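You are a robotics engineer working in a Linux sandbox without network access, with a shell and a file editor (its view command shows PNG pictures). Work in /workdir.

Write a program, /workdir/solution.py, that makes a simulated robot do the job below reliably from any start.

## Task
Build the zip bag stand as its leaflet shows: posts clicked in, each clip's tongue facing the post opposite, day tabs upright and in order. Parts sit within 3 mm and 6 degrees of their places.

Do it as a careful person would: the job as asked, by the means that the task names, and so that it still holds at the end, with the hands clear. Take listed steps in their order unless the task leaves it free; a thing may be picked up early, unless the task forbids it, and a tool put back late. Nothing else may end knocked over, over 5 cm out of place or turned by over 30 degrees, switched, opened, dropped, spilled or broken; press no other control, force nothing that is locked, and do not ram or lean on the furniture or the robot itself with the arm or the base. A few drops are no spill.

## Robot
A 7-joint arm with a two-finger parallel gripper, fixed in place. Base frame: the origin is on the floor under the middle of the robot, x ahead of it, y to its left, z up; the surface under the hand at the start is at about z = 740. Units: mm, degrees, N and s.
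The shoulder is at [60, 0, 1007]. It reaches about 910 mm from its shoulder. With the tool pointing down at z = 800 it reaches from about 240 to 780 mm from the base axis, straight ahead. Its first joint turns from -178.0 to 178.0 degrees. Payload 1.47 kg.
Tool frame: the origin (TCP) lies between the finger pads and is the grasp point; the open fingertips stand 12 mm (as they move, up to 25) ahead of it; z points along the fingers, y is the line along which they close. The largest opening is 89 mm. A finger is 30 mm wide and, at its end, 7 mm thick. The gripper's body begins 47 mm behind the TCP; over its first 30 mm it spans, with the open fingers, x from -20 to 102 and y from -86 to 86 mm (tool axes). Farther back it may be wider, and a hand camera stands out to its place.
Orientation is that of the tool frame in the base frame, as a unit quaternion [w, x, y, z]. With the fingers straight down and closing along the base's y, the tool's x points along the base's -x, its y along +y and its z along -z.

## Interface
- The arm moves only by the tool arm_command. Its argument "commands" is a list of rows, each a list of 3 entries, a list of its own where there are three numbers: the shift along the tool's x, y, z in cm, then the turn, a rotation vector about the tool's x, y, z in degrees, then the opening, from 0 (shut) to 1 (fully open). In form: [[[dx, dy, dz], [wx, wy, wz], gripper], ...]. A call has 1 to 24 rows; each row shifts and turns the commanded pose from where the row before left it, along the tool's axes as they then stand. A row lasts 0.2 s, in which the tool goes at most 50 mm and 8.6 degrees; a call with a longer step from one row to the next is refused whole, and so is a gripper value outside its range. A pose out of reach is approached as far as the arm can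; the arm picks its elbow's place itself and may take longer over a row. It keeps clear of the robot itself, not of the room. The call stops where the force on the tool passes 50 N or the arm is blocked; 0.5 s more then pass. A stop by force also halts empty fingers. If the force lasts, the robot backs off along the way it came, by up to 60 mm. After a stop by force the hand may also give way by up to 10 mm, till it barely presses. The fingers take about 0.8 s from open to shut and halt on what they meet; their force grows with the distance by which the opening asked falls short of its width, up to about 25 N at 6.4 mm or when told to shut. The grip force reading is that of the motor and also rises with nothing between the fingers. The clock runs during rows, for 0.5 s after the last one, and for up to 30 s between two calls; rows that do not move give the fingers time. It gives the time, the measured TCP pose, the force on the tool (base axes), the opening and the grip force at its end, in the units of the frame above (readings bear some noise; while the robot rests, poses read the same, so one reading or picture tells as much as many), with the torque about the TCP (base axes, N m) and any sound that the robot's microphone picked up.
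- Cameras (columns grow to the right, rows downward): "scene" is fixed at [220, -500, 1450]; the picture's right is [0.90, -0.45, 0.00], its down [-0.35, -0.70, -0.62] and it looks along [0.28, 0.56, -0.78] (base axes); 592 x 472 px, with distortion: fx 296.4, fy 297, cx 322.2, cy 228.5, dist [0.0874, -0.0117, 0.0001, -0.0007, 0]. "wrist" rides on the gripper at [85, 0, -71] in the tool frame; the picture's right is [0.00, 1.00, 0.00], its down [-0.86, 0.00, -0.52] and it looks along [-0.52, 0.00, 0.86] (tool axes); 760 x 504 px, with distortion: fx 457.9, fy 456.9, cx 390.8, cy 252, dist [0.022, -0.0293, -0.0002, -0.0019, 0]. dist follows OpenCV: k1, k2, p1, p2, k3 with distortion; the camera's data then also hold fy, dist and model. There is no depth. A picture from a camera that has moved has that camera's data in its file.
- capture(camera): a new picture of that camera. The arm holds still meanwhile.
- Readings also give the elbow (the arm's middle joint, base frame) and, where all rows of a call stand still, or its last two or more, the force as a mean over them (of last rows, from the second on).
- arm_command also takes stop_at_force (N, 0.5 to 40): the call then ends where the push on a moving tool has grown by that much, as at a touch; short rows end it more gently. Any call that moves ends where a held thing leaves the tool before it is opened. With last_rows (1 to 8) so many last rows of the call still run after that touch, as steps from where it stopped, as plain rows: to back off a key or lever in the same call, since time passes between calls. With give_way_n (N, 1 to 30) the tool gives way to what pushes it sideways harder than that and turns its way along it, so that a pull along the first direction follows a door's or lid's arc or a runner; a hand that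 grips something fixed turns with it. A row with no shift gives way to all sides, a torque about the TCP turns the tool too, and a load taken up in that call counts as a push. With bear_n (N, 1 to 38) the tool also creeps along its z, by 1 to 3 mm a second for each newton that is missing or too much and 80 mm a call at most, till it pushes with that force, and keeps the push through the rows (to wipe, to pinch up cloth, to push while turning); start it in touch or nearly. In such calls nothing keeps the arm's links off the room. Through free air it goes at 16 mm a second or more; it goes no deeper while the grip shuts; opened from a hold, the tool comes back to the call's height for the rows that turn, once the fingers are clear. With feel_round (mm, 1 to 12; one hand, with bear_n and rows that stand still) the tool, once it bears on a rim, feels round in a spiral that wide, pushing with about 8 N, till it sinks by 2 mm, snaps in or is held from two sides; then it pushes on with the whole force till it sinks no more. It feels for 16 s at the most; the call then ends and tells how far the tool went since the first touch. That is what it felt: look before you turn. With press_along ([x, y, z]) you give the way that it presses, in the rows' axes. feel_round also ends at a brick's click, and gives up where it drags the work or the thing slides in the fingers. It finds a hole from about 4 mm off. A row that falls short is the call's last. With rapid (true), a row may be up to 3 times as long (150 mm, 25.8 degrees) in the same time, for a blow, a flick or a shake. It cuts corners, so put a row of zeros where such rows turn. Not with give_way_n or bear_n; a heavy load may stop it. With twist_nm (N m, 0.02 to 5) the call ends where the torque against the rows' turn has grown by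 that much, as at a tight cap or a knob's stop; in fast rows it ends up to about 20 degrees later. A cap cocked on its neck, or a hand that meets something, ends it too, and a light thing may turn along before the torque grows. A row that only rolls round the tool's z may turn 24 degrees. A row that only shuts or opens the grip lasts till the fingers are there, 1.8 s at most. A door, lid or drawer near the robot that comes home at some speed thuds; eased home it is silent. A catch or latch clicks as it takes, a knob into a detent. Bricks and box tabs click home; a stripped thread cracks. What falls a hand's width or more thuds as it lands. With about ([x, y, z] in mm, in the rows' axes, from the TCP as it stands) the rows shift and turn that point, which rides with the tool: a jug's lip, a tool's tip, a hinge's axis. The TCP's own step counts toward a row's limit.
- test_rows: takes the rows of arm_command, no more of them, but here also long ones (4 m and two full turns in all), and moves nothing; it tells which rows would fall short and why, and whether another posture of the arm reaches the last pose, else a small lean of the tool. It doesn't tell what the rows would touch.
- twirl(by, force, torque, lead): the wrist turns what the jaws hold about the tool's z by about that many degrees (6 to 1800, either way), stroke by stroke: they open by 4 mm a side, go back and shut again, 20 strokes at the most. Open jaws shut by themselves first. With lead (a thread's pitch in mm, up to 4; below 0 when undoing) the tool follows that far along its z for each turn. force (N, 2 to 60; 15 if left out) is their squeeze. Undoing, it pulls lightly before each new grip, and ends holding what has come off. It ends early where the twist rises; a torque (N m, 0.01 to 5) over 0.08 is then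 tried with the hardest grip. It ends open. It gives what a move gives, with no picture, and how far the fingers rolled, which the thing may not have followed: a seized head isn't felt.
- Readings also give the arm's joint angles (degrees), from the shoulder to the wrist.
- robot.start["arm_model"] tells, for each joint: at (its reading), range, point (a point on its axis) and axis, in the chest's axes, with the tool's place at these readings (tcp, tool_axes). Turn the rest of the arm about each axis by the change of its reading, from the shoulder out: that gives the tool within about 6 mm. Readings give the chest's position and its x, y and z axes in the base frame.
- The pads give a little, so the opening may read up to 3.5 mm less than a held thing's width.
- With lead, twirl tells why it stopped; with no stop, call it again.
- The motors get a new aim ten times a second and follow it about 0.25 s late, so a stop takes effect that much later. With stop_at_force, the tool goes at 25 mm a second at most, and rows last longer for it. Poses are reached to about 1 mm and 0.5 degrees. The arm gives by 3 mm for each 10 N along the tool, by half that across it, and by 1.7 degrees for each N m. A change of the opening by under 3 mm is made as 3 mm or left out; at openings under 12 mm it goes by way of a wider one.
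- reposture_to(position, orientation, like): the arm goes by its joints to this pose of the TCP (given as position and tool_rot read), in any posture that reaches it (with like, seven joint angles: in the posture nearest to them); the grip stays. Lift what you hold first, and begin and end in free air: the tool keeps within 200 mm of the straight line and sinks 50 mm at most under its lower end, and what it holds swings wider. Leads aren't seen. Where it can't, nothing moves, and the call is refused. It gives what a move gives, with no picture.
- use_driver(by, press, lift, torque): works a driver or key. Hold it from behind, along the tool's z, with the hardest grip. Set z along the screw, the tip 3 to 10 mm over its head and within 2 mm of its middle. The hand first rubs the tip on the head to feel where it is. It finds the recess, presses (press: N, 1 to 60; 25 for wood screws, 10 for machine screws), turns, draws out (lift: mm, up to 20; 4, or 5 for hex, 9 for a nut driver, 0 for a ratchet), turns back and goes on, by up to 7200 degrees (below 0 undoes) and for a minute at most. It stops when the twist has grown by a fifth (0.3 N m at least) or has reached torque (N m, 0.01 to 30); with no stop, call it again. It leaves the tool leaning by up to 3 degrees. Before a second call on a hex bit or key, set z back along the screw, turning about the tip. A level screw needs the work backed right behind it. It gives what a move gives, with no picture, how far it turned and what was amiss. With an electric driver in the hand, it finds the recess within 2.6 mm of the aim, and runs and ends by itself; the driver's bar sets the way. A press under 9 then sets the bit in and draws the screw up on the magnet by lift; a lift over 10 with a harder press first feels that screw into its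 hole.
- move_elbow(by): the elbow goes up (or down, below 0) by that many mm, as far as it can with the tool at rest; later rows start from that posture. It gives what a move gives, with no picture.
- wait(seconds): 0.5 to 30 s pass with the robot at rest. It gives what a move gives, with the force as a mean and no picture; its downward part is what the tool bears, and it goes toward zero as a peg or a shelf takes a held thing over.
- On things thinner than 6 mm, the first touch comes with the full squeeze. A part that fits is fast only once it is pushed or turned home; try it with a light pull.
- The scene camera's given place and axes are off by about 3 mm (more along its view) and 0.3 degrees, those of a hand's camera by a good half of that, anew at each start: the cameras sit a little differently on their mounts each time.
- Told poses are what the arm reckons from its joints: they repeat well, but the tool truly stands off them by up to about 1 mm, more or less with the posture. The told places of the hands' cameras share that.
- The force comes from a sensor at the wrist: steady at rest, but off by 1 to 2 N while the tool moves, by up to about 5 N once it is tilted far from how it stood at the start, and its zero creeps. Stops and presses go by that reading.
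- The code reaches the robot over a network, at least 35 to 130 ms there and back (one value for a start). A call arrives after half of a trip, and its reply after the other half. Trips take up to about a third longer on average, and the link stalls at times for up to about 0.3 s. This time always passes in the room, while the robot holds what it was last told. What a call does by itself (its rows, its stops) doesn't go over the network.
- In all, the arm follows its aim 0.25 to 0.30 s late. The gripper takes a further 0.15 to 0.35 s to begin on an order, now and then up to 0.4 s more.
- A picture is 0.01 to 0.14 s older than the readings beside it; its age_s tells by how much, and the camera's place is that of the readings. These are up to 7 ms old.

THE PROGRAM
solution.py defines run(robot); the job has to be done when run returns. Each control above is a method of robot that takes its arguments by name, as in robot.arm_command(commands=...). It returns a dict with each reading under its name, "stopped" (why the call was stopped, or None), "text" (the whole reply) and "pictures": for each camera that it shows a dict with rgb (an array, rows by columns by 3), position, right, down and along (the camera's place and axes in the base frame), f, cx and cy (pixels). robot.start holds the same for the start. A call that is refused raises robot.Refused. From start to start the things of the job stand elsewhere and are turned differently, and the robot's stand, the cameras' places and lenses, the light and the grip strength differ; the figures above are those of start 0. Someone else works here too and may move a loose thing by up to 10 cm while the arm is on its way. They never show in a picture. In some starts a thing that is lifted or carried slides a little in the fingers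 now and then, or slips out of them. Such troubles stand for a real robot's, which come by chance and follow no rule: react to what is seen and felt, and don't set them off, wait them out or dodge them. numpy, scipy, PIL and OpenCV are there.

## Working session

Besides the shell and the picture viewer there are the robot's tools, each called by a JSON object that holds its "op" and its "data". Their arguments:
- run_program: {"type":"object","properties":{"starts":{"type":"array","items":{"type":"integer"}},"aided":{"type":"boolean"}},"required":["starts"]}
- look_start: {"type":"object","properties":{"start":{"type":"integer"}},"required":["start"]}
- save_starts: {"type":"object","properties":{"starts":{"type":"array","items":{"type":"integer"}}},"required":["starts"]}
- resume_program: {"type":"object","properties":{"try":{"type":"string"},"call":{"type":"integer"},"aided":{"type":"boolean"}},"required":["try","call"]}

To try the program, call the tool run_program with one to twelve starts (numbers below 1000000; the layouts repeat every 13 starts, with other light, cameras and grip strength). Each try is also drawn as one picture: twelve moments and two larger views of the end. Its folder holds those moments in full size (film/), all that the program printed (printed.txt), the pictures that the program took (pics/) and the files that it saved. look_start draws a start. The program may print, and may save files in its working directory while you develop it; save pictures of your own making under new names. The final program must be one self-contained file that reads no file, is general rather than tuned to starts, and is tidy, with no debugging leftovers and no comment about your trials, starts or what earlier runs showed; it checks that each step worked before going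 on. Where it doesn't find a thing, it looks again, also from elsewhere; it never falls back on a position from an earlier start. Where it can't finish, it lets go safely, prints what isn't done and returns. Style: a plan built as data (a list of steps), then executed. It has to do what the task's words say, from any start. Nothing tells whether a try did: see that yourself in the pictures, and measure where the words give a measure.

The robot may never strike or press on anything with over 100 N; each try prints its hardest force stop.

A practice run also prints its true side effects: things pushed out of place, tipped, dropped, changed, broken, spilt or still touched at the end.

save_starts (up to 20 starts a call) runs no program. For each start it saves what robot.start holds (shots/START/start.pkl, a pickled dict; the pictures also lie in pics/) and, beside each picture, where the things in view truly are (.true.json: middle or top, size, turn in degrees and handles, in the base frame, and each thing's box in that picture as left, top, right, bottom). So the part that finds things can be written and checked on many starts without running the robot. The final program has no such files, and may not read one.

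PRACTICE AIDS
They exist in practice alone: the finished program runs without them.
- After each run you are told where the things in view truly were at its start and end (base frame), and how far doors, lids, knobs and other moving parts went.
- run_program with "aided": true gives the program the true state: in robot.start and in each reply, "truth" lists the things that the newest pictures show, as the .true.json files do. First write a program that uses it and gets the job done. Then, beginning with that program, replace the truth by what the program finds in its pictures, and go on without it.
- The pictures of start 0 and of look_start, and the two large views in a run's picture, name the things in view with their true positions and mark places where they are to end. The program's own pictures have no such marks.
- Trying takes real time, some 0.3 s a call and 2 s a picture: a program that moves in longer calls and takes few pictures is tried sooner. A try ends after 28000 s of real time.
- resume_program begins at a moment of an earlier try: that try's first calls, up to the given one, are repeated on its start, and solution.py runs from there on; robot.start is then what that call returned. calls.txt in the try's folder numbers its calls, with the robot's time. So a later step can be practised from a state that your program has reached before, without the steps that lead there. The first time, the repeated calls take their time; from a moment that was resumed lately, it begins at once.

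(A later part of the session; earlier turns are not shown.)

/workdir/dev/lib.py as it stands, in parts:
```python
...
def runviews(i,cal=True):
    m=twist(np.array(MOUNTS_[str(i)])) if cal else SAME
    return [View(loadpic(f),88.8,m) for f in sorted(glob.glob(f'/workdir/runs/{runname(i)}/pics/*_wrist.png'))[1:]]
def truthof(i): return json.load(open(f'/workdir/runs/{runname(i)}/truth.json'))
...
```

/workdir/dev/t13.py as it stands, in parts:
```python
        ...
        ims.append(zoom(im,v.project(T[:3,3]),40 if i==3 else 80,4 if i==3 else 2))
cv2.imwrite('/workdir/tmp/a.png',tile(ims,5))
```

View /workdir/runs/011_start0/film.png

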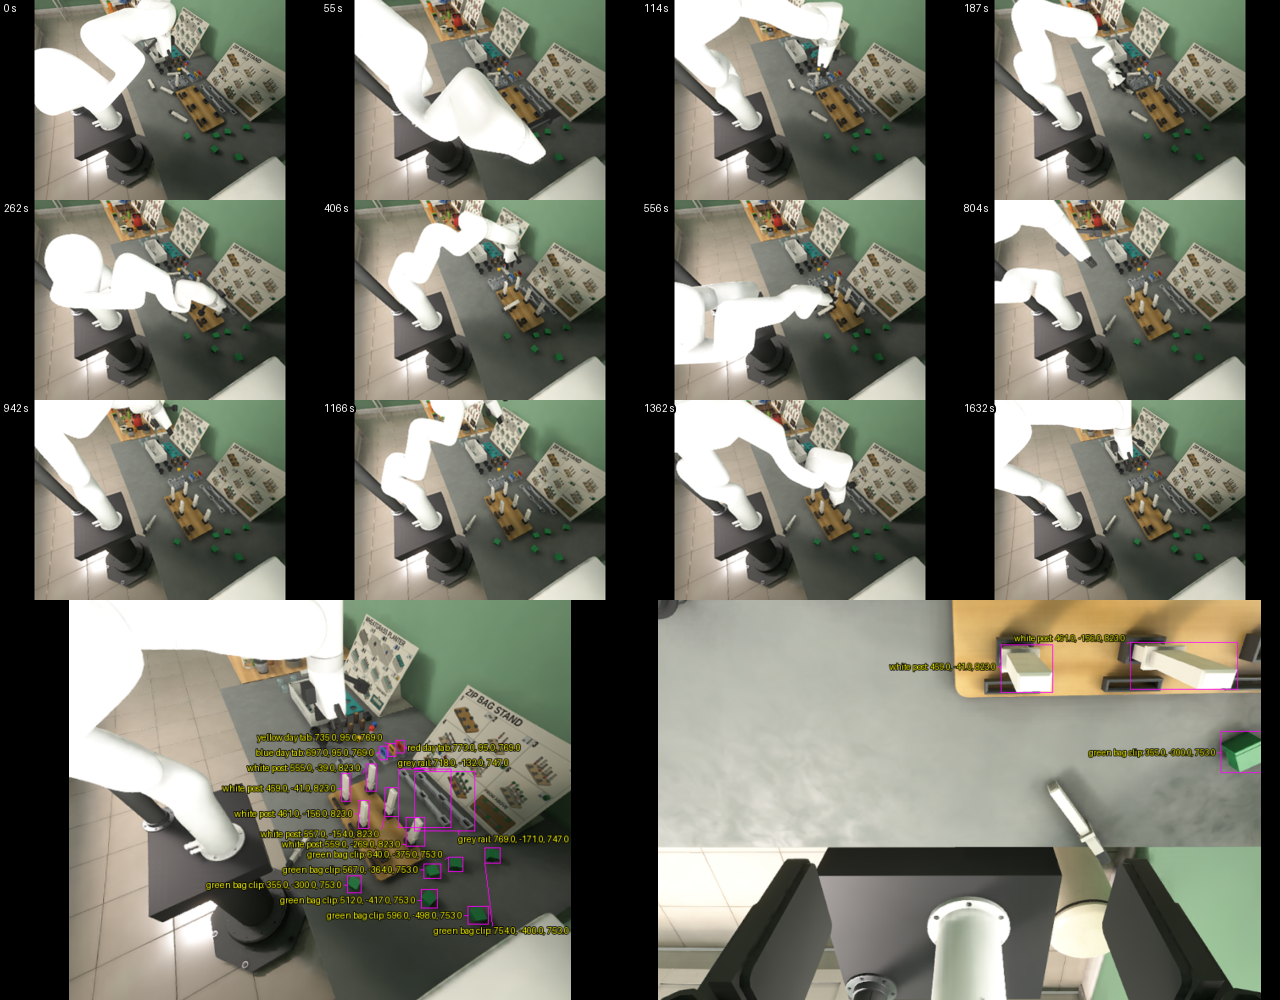

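```bash
cd /workdir && sed -n 150,300p runs/011_start0/log.txt | cut -c1-200 | grep -v "grip -> 0.0: 0.0"; tail -3 runs/011_start0/log.txt
```

```text
 392.4 c252         rescan -> {'post': 5}
 392.4 c252       !! seat SETBACK the part is not in its seat
 392.4 c252     recover 
 399.7 c254       glide -> short [ 0.1  0.3 -0.4] F[ 0.8 -0.5  0.9] w0.0 {'stop_at_force': 12}  
 399.7 c254     choose -> RELAY at [700. 188. 750.] cost 0.3 tilt 2/2 open 36/22
 399.7 c254     pick 
 402.8 c255       grip -> 36.0: 35.9 F[ 0.7 -0.6  0.9]
 405.9 c257       recognise -> pic 76 post sup 0.73 d[0.19, 0.28, -0.0] r[0.0, 0.0, -0.0]
 412.0 c259       glide -> short [ 0.2  0.4 -0.6] F[0.4 0.2 0.1] w35.9 {'stop_at_force': 4}  
 413.6 c260       glide -> short [ 0.2  0.5 -0.2] F[0.4 0.3 0. ] w35.9 {'stop_at_force': 4}  
 414.8 c261       grip -> 0.0: 22.1 F[0.2 0.2 0. ]
 414.8 c261       lift 
 418.4 c262         glide -> short [-0.1  0.3 -1. ] F[ 0.4  0.1 -0.7] w22.1 {'stop_at_force': 10}  
 418.4 c263       measure_grip -> pic 77 sup 0.82 d[-2.01, 0.19, 1.88] r[0.0, 0.0, 0.0]
 418.4 c263     lay_down 
 425.5 c265       glide -> short [ 0.1 -0.3 -0.1] F[ 0.2 -0.2 -0.1] w22.1 {'stop_at_force': 4}  
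 428.0 c266       glide -> short [ 0.  -0.  -1.9] F[0.3 0.  1. ] w22.1 {'stop_at_force': 3} STOP stopped in row 8: the force on the tool changed by 
 428.0 c266       release 
 430.2 c268         grip -> 32.1: 32.3 F[ 0.4 -0.1  0.1]
 433.8 c269         glide -> short [ 0.2 -0.4 -0.9] F[0.3 0.  0. ] w32.3 {'stop_at_force': 8}  
 433.8 c270       recognise -> pic 78 post sup 0.66 d[0.25, 2.71, -0.21] r[0.0, 0.0, -0.1]
 433.8 c270     choose -> direct at [360.   3. 748.] cost 1.9 tilt 47/45 open 36/22
 433.8 c270     pick 
 435.6 c271       grip -> 36.0: 36.3 F[ 0.3  0.1 -0.1]
 437.8 c273       recognise -> pic 79 post sup 0.81 d[-0.01, -0.06, -0.02] r[0.0, 0.0, -0.0]
 444.0 c275       glide -> short [-0.4 -0.9 -0.2] F[ 0.1 -1.2  1.6] w36.3 {'stop_at_force': 4}  
 445.6 c276       glide -> short [-0.1 -1.3 -0.5] F[-0.1 -1.3  1.5] w36.3 {'stop_at_force': 4}  
 447.0 c277       grip -> 0.0: 22.1 F[-0.2 -1.4  1.6]
 447.0 c277       lift 
 450.6 c278         glide -> short [-0.2 -0.2 -0.2] F[-0.1 -1.3  1.1] w22.1 {'stop_at_force': 10}  
 450.6 c279       measure_grip -> pic 80 sup 0.86 d[-1.82, -0.04, -0.1] r[0.1, -0.4, -0.1]
 450.6 c279     seat 
 450.6 c279       line_up 
 452.9 c281         refused reposture_to [ -32.    8.   -6.  141.  -76.  -27. -134.] it found no way there; nothing moved
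 459.6 c284         glide -> short [-0.2  0.4 -2.1] F[ 1.  -0.4  1.8] w22.1 {'stop_at_force': 4} STOP stopped in row 7: the force on the tool changed by 
 459.6 c285         measure_grip -> pic 81 sup 0.80 d[-0.28, 0.14, 0.3] r[0.1, 0.1, -0.1]
 459.6 c285         locate_base -> sup 0.86 d[0.42, -0.14, 0.15] r[0.0, 0.0, -0.1]
 461.7 c287         reach -> FAILED d[-1.38, 0.71, -3.75] r[-0.2, 0.3, -0.1]time_s: 461.7
position: [535.1, -150.7, 880.4]
tool_rot: [0.383, 0.002, 0.924, 0.004]
wrist_force: [-1.5, -0.4, 19.1]
moment: [0.08, 0.02, 0.1]
width: 22.1
gripper_force: 24.9
joint angles: [-99.8, 28
 463.0 c288       glide -> short [ -1.5  -0.1 -29.8] F[ 1.  -0.1  2.8] w22.1 {'stop_at_force': 5} STOP stopped in row 3: the force on the tool changed by 
 465.0 c290       glide -> short [ 0.8 -0.7 -0.1] F[ 0.6 -0.6  1.1] w22.1 {'stop_at_force': 12}  
 465.0 c290       !! seat SETBACK the part caught on its way in
 465.0 c290     recover 
 467.4 c292       glide -> short [ 0.8 -1.   0.2] F[ 0.8 -0.6  0.7] w22.1 {'stop_at_force': 12}  
 467.4 c292     seat 
 467.4 c292       line_up 
 470.8 c294         glide -> short [-0.6  0.5 -2.2] F[ 1.  -0.4  1.9] w22.1 {'stop_at_force': 4} STOP stopped in row 7: the force on the tool changed by 
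 470.8 c295         measure_grip -> pic 82 sup 0.77 d[0.45, 0.15, -0.69] r[-0.0, 2.3, 0.1]
 470.8 c295         locate_base -> sup 0.84 d[0.02, -0.06, 0.02] r[0.0, 0.0, 0.0]
 472.9 c297         reach -> FAILED d[-1.63, -0.02, -3.57] r[0.1, 0.6, 0.1]time_s: 472.9
position: [535.2, -150.2, 879.2]
tool_rot: [0.404, 0.002, 0.915, 0.001]
wrist_force: [-1.9, -0.5, 18.8]
moment: [0.03, 0.08, 0.06]
width: 22.1
gripper_force: 25.1
joint angles: [-104.1, 
 474.2 c298       glide -> short [ -1.4  -0.3 -29.9] F[1.2 0.  4. ] w22.1 {'stop_at_force': 5} STOP stopped in row 3: the force on the tool changed by 
 476.2 c300       glide -> short [1.1 0.3 0.9] F[ 0.7 -0.6  1.4] w22.1 {'stop_at_force': 12}  
 476.2 c300       !! seat SETBACK the part caught on its way in
 476.2 c300     recover 
 478.6 c302       glide -> short [ 0.6 -0.   1. ] F[ 0.9 -0.6  0.7] w22.1 {'stop_at_force': 12}  
 478.6 c302     seat 
 478.6 c302       line_up 
 482.0 c304         glide -> short [-0.3 -0.  -2. ] F[ 1.  -0.5  1.7] w22.1 {'stop_at_force': 4} STOP stopped in row 7: the force on the tool changed by 
 482.0 c305         measure_grip -> pic 83 sup 0.77 d[0.49, 0.11, -0.84] r[-0.0, 3.8, 0.0]
 482.0 c305         locate_base -> sup 0.86 d[0.02, 0.25, -0.14] r[0.0, 0.0, -0.0]
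 484.8 c307         glide -> short [-0.7 -0.4 -2.3] F[ 1.  -0.5  2.1] w22.1 {'stop_at_force': 4} STOP stopped in row 4: the force on the tool changed by 
 484.8 c308         measure_grip -> pic 84 sup 0.86 d[-0.52, -0.08, 0.71] r[-0.0, -0.9, 0.1]
 484.8 c308         locate_base -> sup 0.86 d[0.0, -0.16, 0.01] r[-0.0, 0.0, 0.0]
 486.9 c310         reach -> FAILED d[-1.17, -0.44, -3.74] r[-0.0, 0.6, -0.2]time_s: 486.9
position: [533.7, -149.7, 878.0]
tool_rot: [0.427, 0.0, 0.904, 0.002]
wrist_force: [1.6, 0.8, 17.0]
moment: [0.15, -0.18, 0.13]
width: 22.1
gripper_force: 24.7
joint angles: [-107.0, 39.
 488.1 c311       glide -> short [ -0.1  -0.  -30.2] F[0.9 0.1 3.5] w22.1 {'stop_at_force': 5} STOP stopped in row 3: the force on the tool changed by 
 490.1 c313       glide -> short [2.5 1.4 0.3] F[ 1.2 -0.7  1.8] w22.1 {'stop_at_force': 12}  
 490.1 c313       !! seat SETBACK the part caught on its way in
 490.1 c313     recover 
 492.6 c315       glide -> short [1.8 1.  0.6] F[ 0.9 -0.5  1. ] w22.1 {'stop_at_force': 12}  
 492.6 c315     seat 
 492.6 c315       line_up 
 496.1 c317         glide -> short [-0.5  0.3 -2.1] F[ 1.1 -0.6  2.1] w22.1 {'stop_at_force': 4} STOP stopped in row 7: the force on the tool changed by 
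 496.1 c318         measure_grip -> pic 85 sup 0.86 d[0.26, 0.05, -0.51] r[-0.0, -0.4, 0.1]
 496.1 c318         locate_base -> sup 0.84 d[-0.09, -0.02, -0.08] r[-0.0, 0.0, 0.0]
 498.2 c320         reach -> FAILED d[-1.24, -0.16, -3.72] r[0.1, 0.5, -0.1]time_s: 498.2
position: [534.4, -150.0, 877.9]
tool_rot: [0.423, 0.0, 0.906, 0.0]
wrist_force: [-0.5, 0.9, 18.5]
moment: [0.14, -0.09, 0.11]
width: 22.1
gripper_force: 24.9
joint angles: [-105.4, 36.7
 499.4 c321       glide -> short [ -1.3  -0.6 -29.9] F[ 1.  -0.1  3.1] w22.1 {'stop_at_force': 5} STOP stopped in row 3: the force on the tool changed by 
 501.5 c323       glide -> short [1.1 0.3 0.5] F[ 1.  -0.5  1.5] w22.1 {'stop_at_force': 12}  
 501.5 c323       !! seat SETBACK the part caught on its way in
 501.5 c323     recover 
 503.9 c325       glide -> short [1.1 0.6 0.4] F[ 1.  -0.8  1.2] w22.1 {'stop_at_force': 12}  
 503.9 c325     seat 
 503.9 c325       line_up 
 507.4 c327         glide -> short [-0.5  0.1 -2.1] F[ 0.9 -0.6  2.4] w22.1 {'stop_at_force': 4} STOP stopped in row 7: the force on the tool changed by 
 507.4 c328         measure_grip -> pic 86 sup 0.88 d[0.09, 0.07, -0.27] r[-0.0, 1.3, 0.1]
 507.4 c328         locate_base -> sup 0.84 d[0.05, -0.13, 0.09] r[0.0, 0.0, 0.0]
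 509.6 c330         reach -> FAILED d[-0.84, 0.03, -3.55] r[0.1, 0.6, -0.2]time_s: 509.6
position: [533.8, -150.4, 877.2]
tool_rot: [0.434, -0.001, 0.901, 0.0]
wrist_force: [-1.4, 0.0, 18.7]
moment: [0.07, 0.11, 0.1]
width: 22.1
gripper_force: 25.6
joint angles: [-107.1, 39.
 510.8 c331       glide -> short [ -1.   -0.7 -29.7] F[1.5 0.2 3.2] w22.1 {'stop_at_force': 5} STOP stopped in row 3: the force on the tool changed by 
 512.8 c333       glide -> short [ 0.3 -0.1  0.6] F[ 0.9 -0.5  1.1] w22.1 {'stop_at_force': 12}  
 512.8 c333       !! seat SETBACK the part caught on its way in
 512.8 c333     recover 
 515.2 c335       glide -> short [ 0.2 -0.4 -0.1] F[ 1.  -0.5  1.1] w22.1 {'stop_at_force': 12}  
 515.2 c335     seat 
 515.2 c335       line_up 
 518.7 c337         glide -> short [-0.2 -0.3 -2.1] F[ 1.2 -0.5  2.2] w22.1 {'stop_at_force': 4} STOP stopped in row 7: the force on the tool changed by 
 518.7 c338         measure_grip -> pic 87 sup 0.87 d[0.69, -0.07, -1.28] r[-0.0, 3.1, 0.0]
 518.7 c338         locate_base -> sup 0.84 d[-0.13, 0.13, 0.03] r[-0.0, 0.0, 0.0]
 521.5 c340         glide -> short [-0.6 -0.2 -2.2] F[ 1.1 -0.6  2.3] w22.1 {'stop_at_force': 4} STOP stopped in row 4: the force on the tool changed by 
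 521.5 c341         measure_grip -> pic 88 sup 0.82 d[-0.44, -0.07, 0.56] r[-0.0, -0.5, 0.0]
 521.5 c341         locate_base -> sup 0.86 d[0.22, 0.2, -0.13] r[-0.0, 0.0, 0.0]
 523.6 c343         reach -> FAILED d[-0.89, 0.0, -3.95] r[0.2, 0.6, -0.2]time_s: 523.6
position: [533.7, -149.9, 876.2]
tool_rot: [0.454, -0.002, 0.891, -0.001]
wrist_force: [0.4, -0.1, 17.6]
moment: [0.07, -0.09, 0.09]
width: 22.1
gripper_force: 24.9
joint angles: [-108.9
 524.8 c344       glide -> short [ -0.6  -0.8 -30.2] F[1.  0.5 3.2] w22.1 {'stop_at_force': 5} STOP stopped in row 3: the force on the tool changed by 
 526.6 c346       glide -> short [ 1.2 -1.   0.3] F[ 0.7 -0.5  1.4] w22.1 {'stop_at_force': 12}  
 526.6 c346       !! seat SETBACK the part caught on its way in
 526.6 c346     recover 
 529.3 c348       glide -> short [ 1.4 -0.3  0.7] F[ 1.  -0.6  1.1] w22.1 {'stop_at_force': 12}  
 529.3 c348     seat 
 529.3 c348       line_up 
 532.7 c350         glide -> short [-1.1 -0.5 -2.5] F[ 1.  -0.7  1.9] w22.1 {'stop_at_force': 4} STOP stopped in row 7: the force on the tool changed by 
 532.7 c351         measure_grip -> pic 89 sup 0.89 d[-0.14, 0.01, 0.27] r[0.0, 0.2, -0.0]
1617.8 c1345  withdraw 
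1631.8 c1347    grip -> 88.8: 88.8 F[ 0.1 -0.2 -0.1]
1631.8 c1347  END cpu 307 rss 370
```

```bash
cd /workdir && sed -n 300,362p runs/011_start0/log.txt | cut -c1-200 | grep -v "grip -> 0.0: 0.0" | grep "^ *[0-9]" | tail -32; cat > dev/pics.py <<'EOF'
from lib import *
run=glob.glob(f'/workdir/runs/{sys.argv[1]}*')[0]
F=sorted(glob.glob(run+'/pics/*_wrist.png'))
ims=[]
for n in map(int,sys.argv[2:]):
    im=cv2.imread(F[n]); cv2.putText(im,str(n),(5,25),0,0.9,(0,0,255),2); ims.append(im)
c=2 if len(ims)<=4 else 3
ims+= [ims[0]*0]*(-len(ims)%c)
im=np.vstack([np.hstack(ims[k:k+c]) for k in range(0,len(ims),c)])
if c==3: im=cv2.resize(im,None,fx=0.68,fy=0.68,interpolation=cv2.INTER_AREA)
cv2.imwrite('/workdir/tmp/a.png',im)
EOF
python3 dev/pics.py 011 45 47 61 62 63 64 65 66 81
```

```text
 549.4 c366       !! seat SETBACK the part caught on its way in
 549.4 c366     recover 
 552.1 c368       glide -> short [ 0.9  0.  -0.1] F[ 0.9 -0.6  1.1] w22.1 {'stop_at_force': 12}  
 552.1 c368     seat 
 552.1 c368       line_up 
 555.5 c370         glide -> short [-0.4 -0.3 -2.4] F[ 0.8 -0.6  1.2] w22.1 {'stop_at_force': 4} STOP stopped in row 7: the force on the tool changed by 
 555.5 c371         measure_grip -> pic 91 sup 0.84 d[0.81, -0.11, -1.79] r[0.1, 0.9, -0.1]
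 555.5 c371         locate_base -> sup 0.82 d[-0.0, -0.13, -0.03] r[0.0, 0.0, 0.1]
 559.9 c373       glide -> short [-0.6  0.2 -1.6] F[ 1.  -0.6  1.2] w22.1 {'stop_at_force': 5}  
 562.7 c374       glide -> short [ -0.2   0.4 -22. ] F[ 0.9 -0.1  1.1] w22.1 {'stop_at_force': 24} STOP stopped in row 11: the force on the tool changed b snap
 562.7 c374       release 
 564.9 c376         grip -> 32.1: 31.9 F[ 1.1 -0.5  1.6]
 568.0 c377         glide -> short [ 0.4  0.2 -0.3] F[ 0.9 -0.3  1.4] w31.9 {'stop_at_force': 8}  
 568.0 c378       is_seated -> front middle post True sup 0.88 d[0.89, 0.06, -0.32] r[-0.0, 0.3, -0.1]
 568.0 c378   do ======== front right post cpu 53 rss 352
 568.0 c378       !! choose SETBACK no post can be taken
 568.0 c378     recover 
 569.9 c380       glide -> short [0.1 0.  0.8] F[ 0.9 -0.6  1.6] w31.9 {'stop_at_force': 12}  
 569.9 c380       rescan [[200.0, -800.0], [1100.0, 700.0]]
 571.6 c381         grip -> 0.0: 22.1 F[ 0.9 -0.1  1.7]
 573.1 c382         reposture_to None the held thing left the tool; the commanded pose is now the measured one
 654.5 c476       rescan -> {}
 654.5 c476       !! choose SETBACK no post can be taken
 654.5 c476     recover 
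 686.9 c478       glide -> short [0.  0.2 0.3] F[ 0.5 -0.6  1.1] w0.0 {'stop_at_force': 12}  
 686.9 c478       rescan [[200.0, -800.0], [1100.0, 700.0]]
 697.5 c491         refused reposture_to [-74. -86.  37. 147.  65.  92. -48.] it found no way there; nothing moved
 763.7 c572       rescan -> {}
 763.7 c572       !! choose SETBACK no post can be taken
 763.7 c572     recover 
 789.8 c574       glide -> short [-0.4 -0.4  0.2] F[ 0.6 -0.6  1.1] w0.0 {'stop_at_force': 12}  
 789.8 c574       rescan [[200.0, -800.0], [1100.0, 700.0]]
```

View /workdir/tmp/a.png

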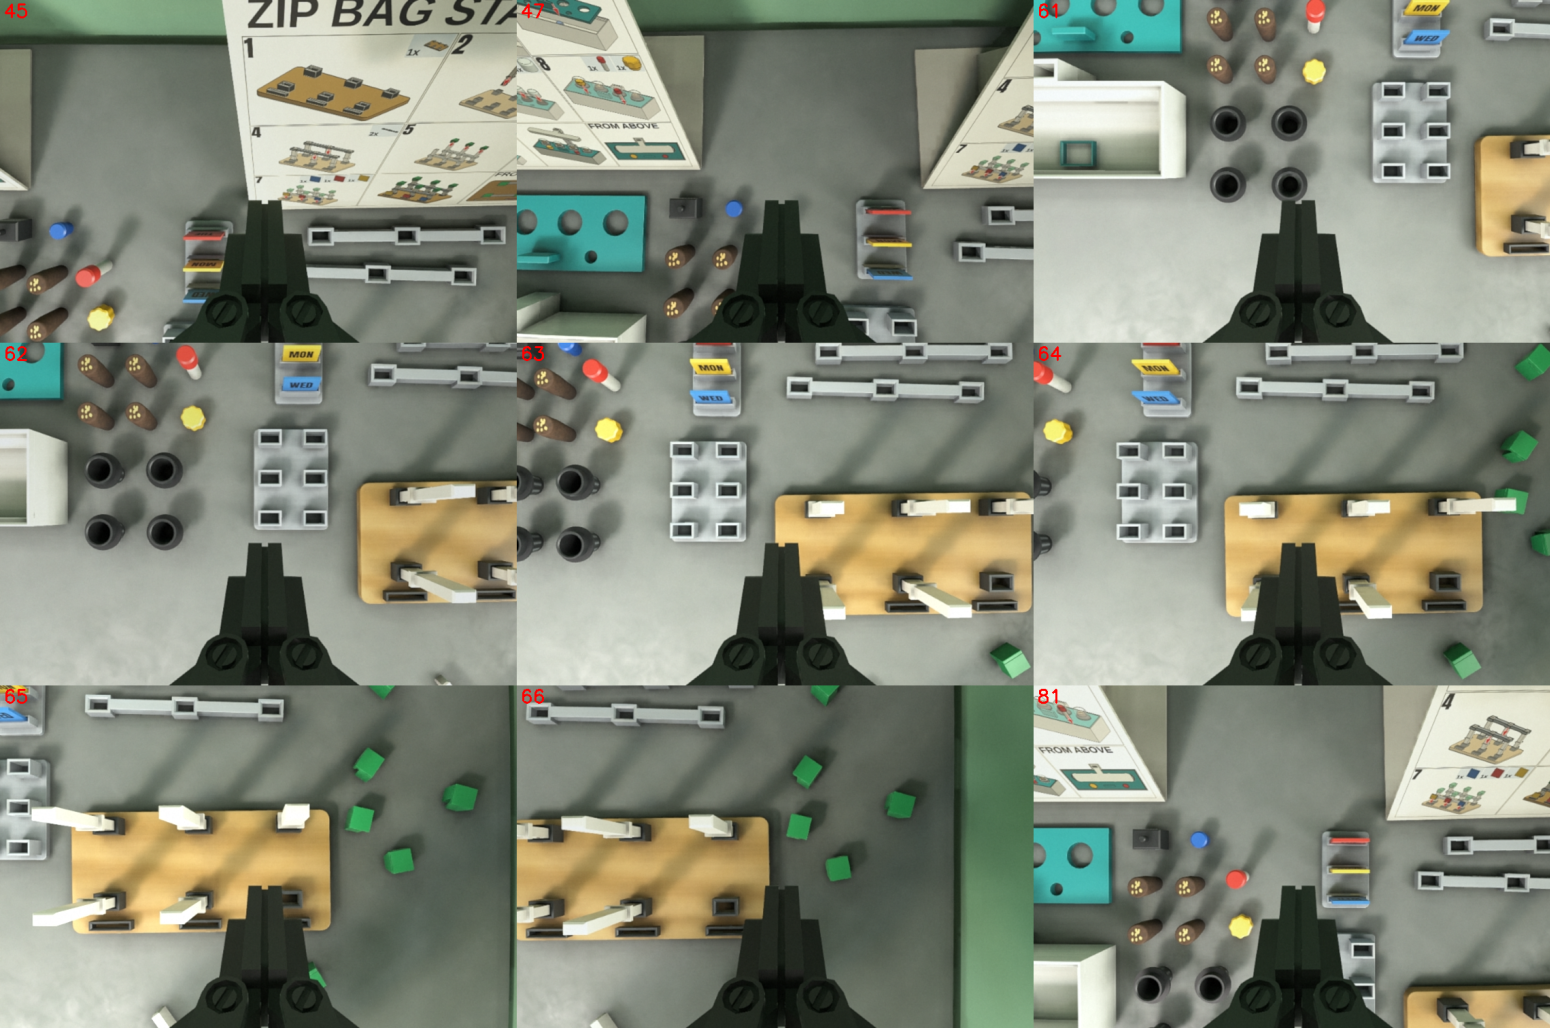

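```bash
cd /workdir && ls runs/011_start0/ runs/011_start0/pics | head -60; ls runs/011_start0/pics | wc -l;  ls runs/011_start0/pics | tail -3; head -3 runs/011_start0/calls.txt; df -h /workdir | tail -1; du -sh runs
```

```text
runs/011_start0/:
calls.txt
caps.jsonl
film
film.png
log.txt
pics
printed.txt
solution.py
w_back_left_post.pkl
w_back_middle_post.pkl
w_back_right_post.pkl
w_end.pkl
w_front_left_post.pkl
w_front_middle_post.pkl
w_front_right_post.pkl

runs/011_start0/pics:
000_scene.json
000_scene.png
000_wrist.json
000_wrist.png
005_wrist.json
005_wrist.png
008_wrist.json
008_wrist.png
010_wrist.json
010_wrist.png
014_wrist.json
014_wrist.png
016_wrist.json
016_wrist.png
018_wrist.json
018_wrist.png
021_wrist.json
021_wrist.png
023_wrist.json
023_wrist.png
025_wrist.json
025_wrist.png
028_wrist.json
028_wrist.png
030_wrist.json
030_wrist.png
032_wrist.json
032_wrist.png
034_wrist.json
034_wrist.png
037_wrist.json
037_wrist.png
039_wrist.json
039_wrist.png
041_wrist.json
041_wrist.png
043_wrist.json
043_wrist.png
046_wrist.json
046_wrist.png
048_wrist.json
048_wrist.png
1088
996_wrist.png
998_wrist.json
998_wrist.png
1 1.2 s arm_command
2 3.0 s arm_command
3 6.5 s reposture_to
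/dev/vda        252G  2.5G   79G   3% /
1005M	runs
```

```bash
cd /workdir && sed -i "s#F=sorted(glob.glob(run+'/pics/\*_wrist.png'))#F=sorted(glob.glob(run+'/pics/*_wrist.png'),key=lambda f:int(os.path.basename(f).split('_')[0]))#" dev/pics.py && python3 dev/pics.py 011 45 47 61 62 63 64 65 66 81
```

```text
(no output)
```

View /workdir/tmp/a.png

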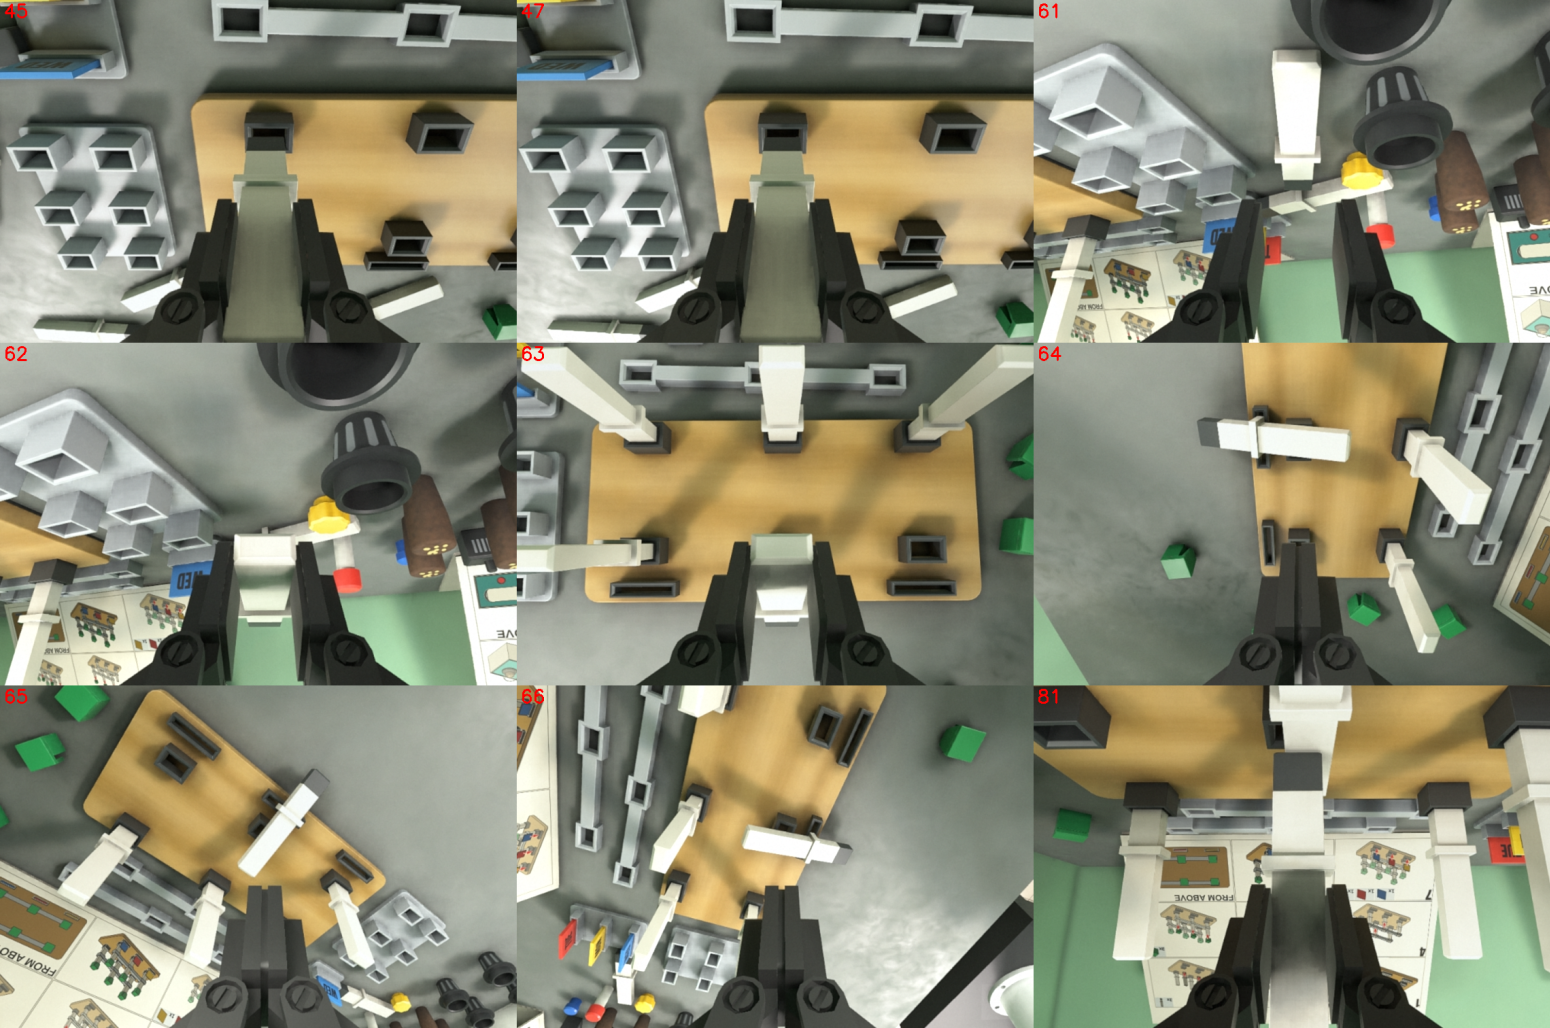

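```bash
cd /workdir && python3 dev/pics.py 011 44 50 51 52 55 56 58 59 60
```

```text
(no output)
```

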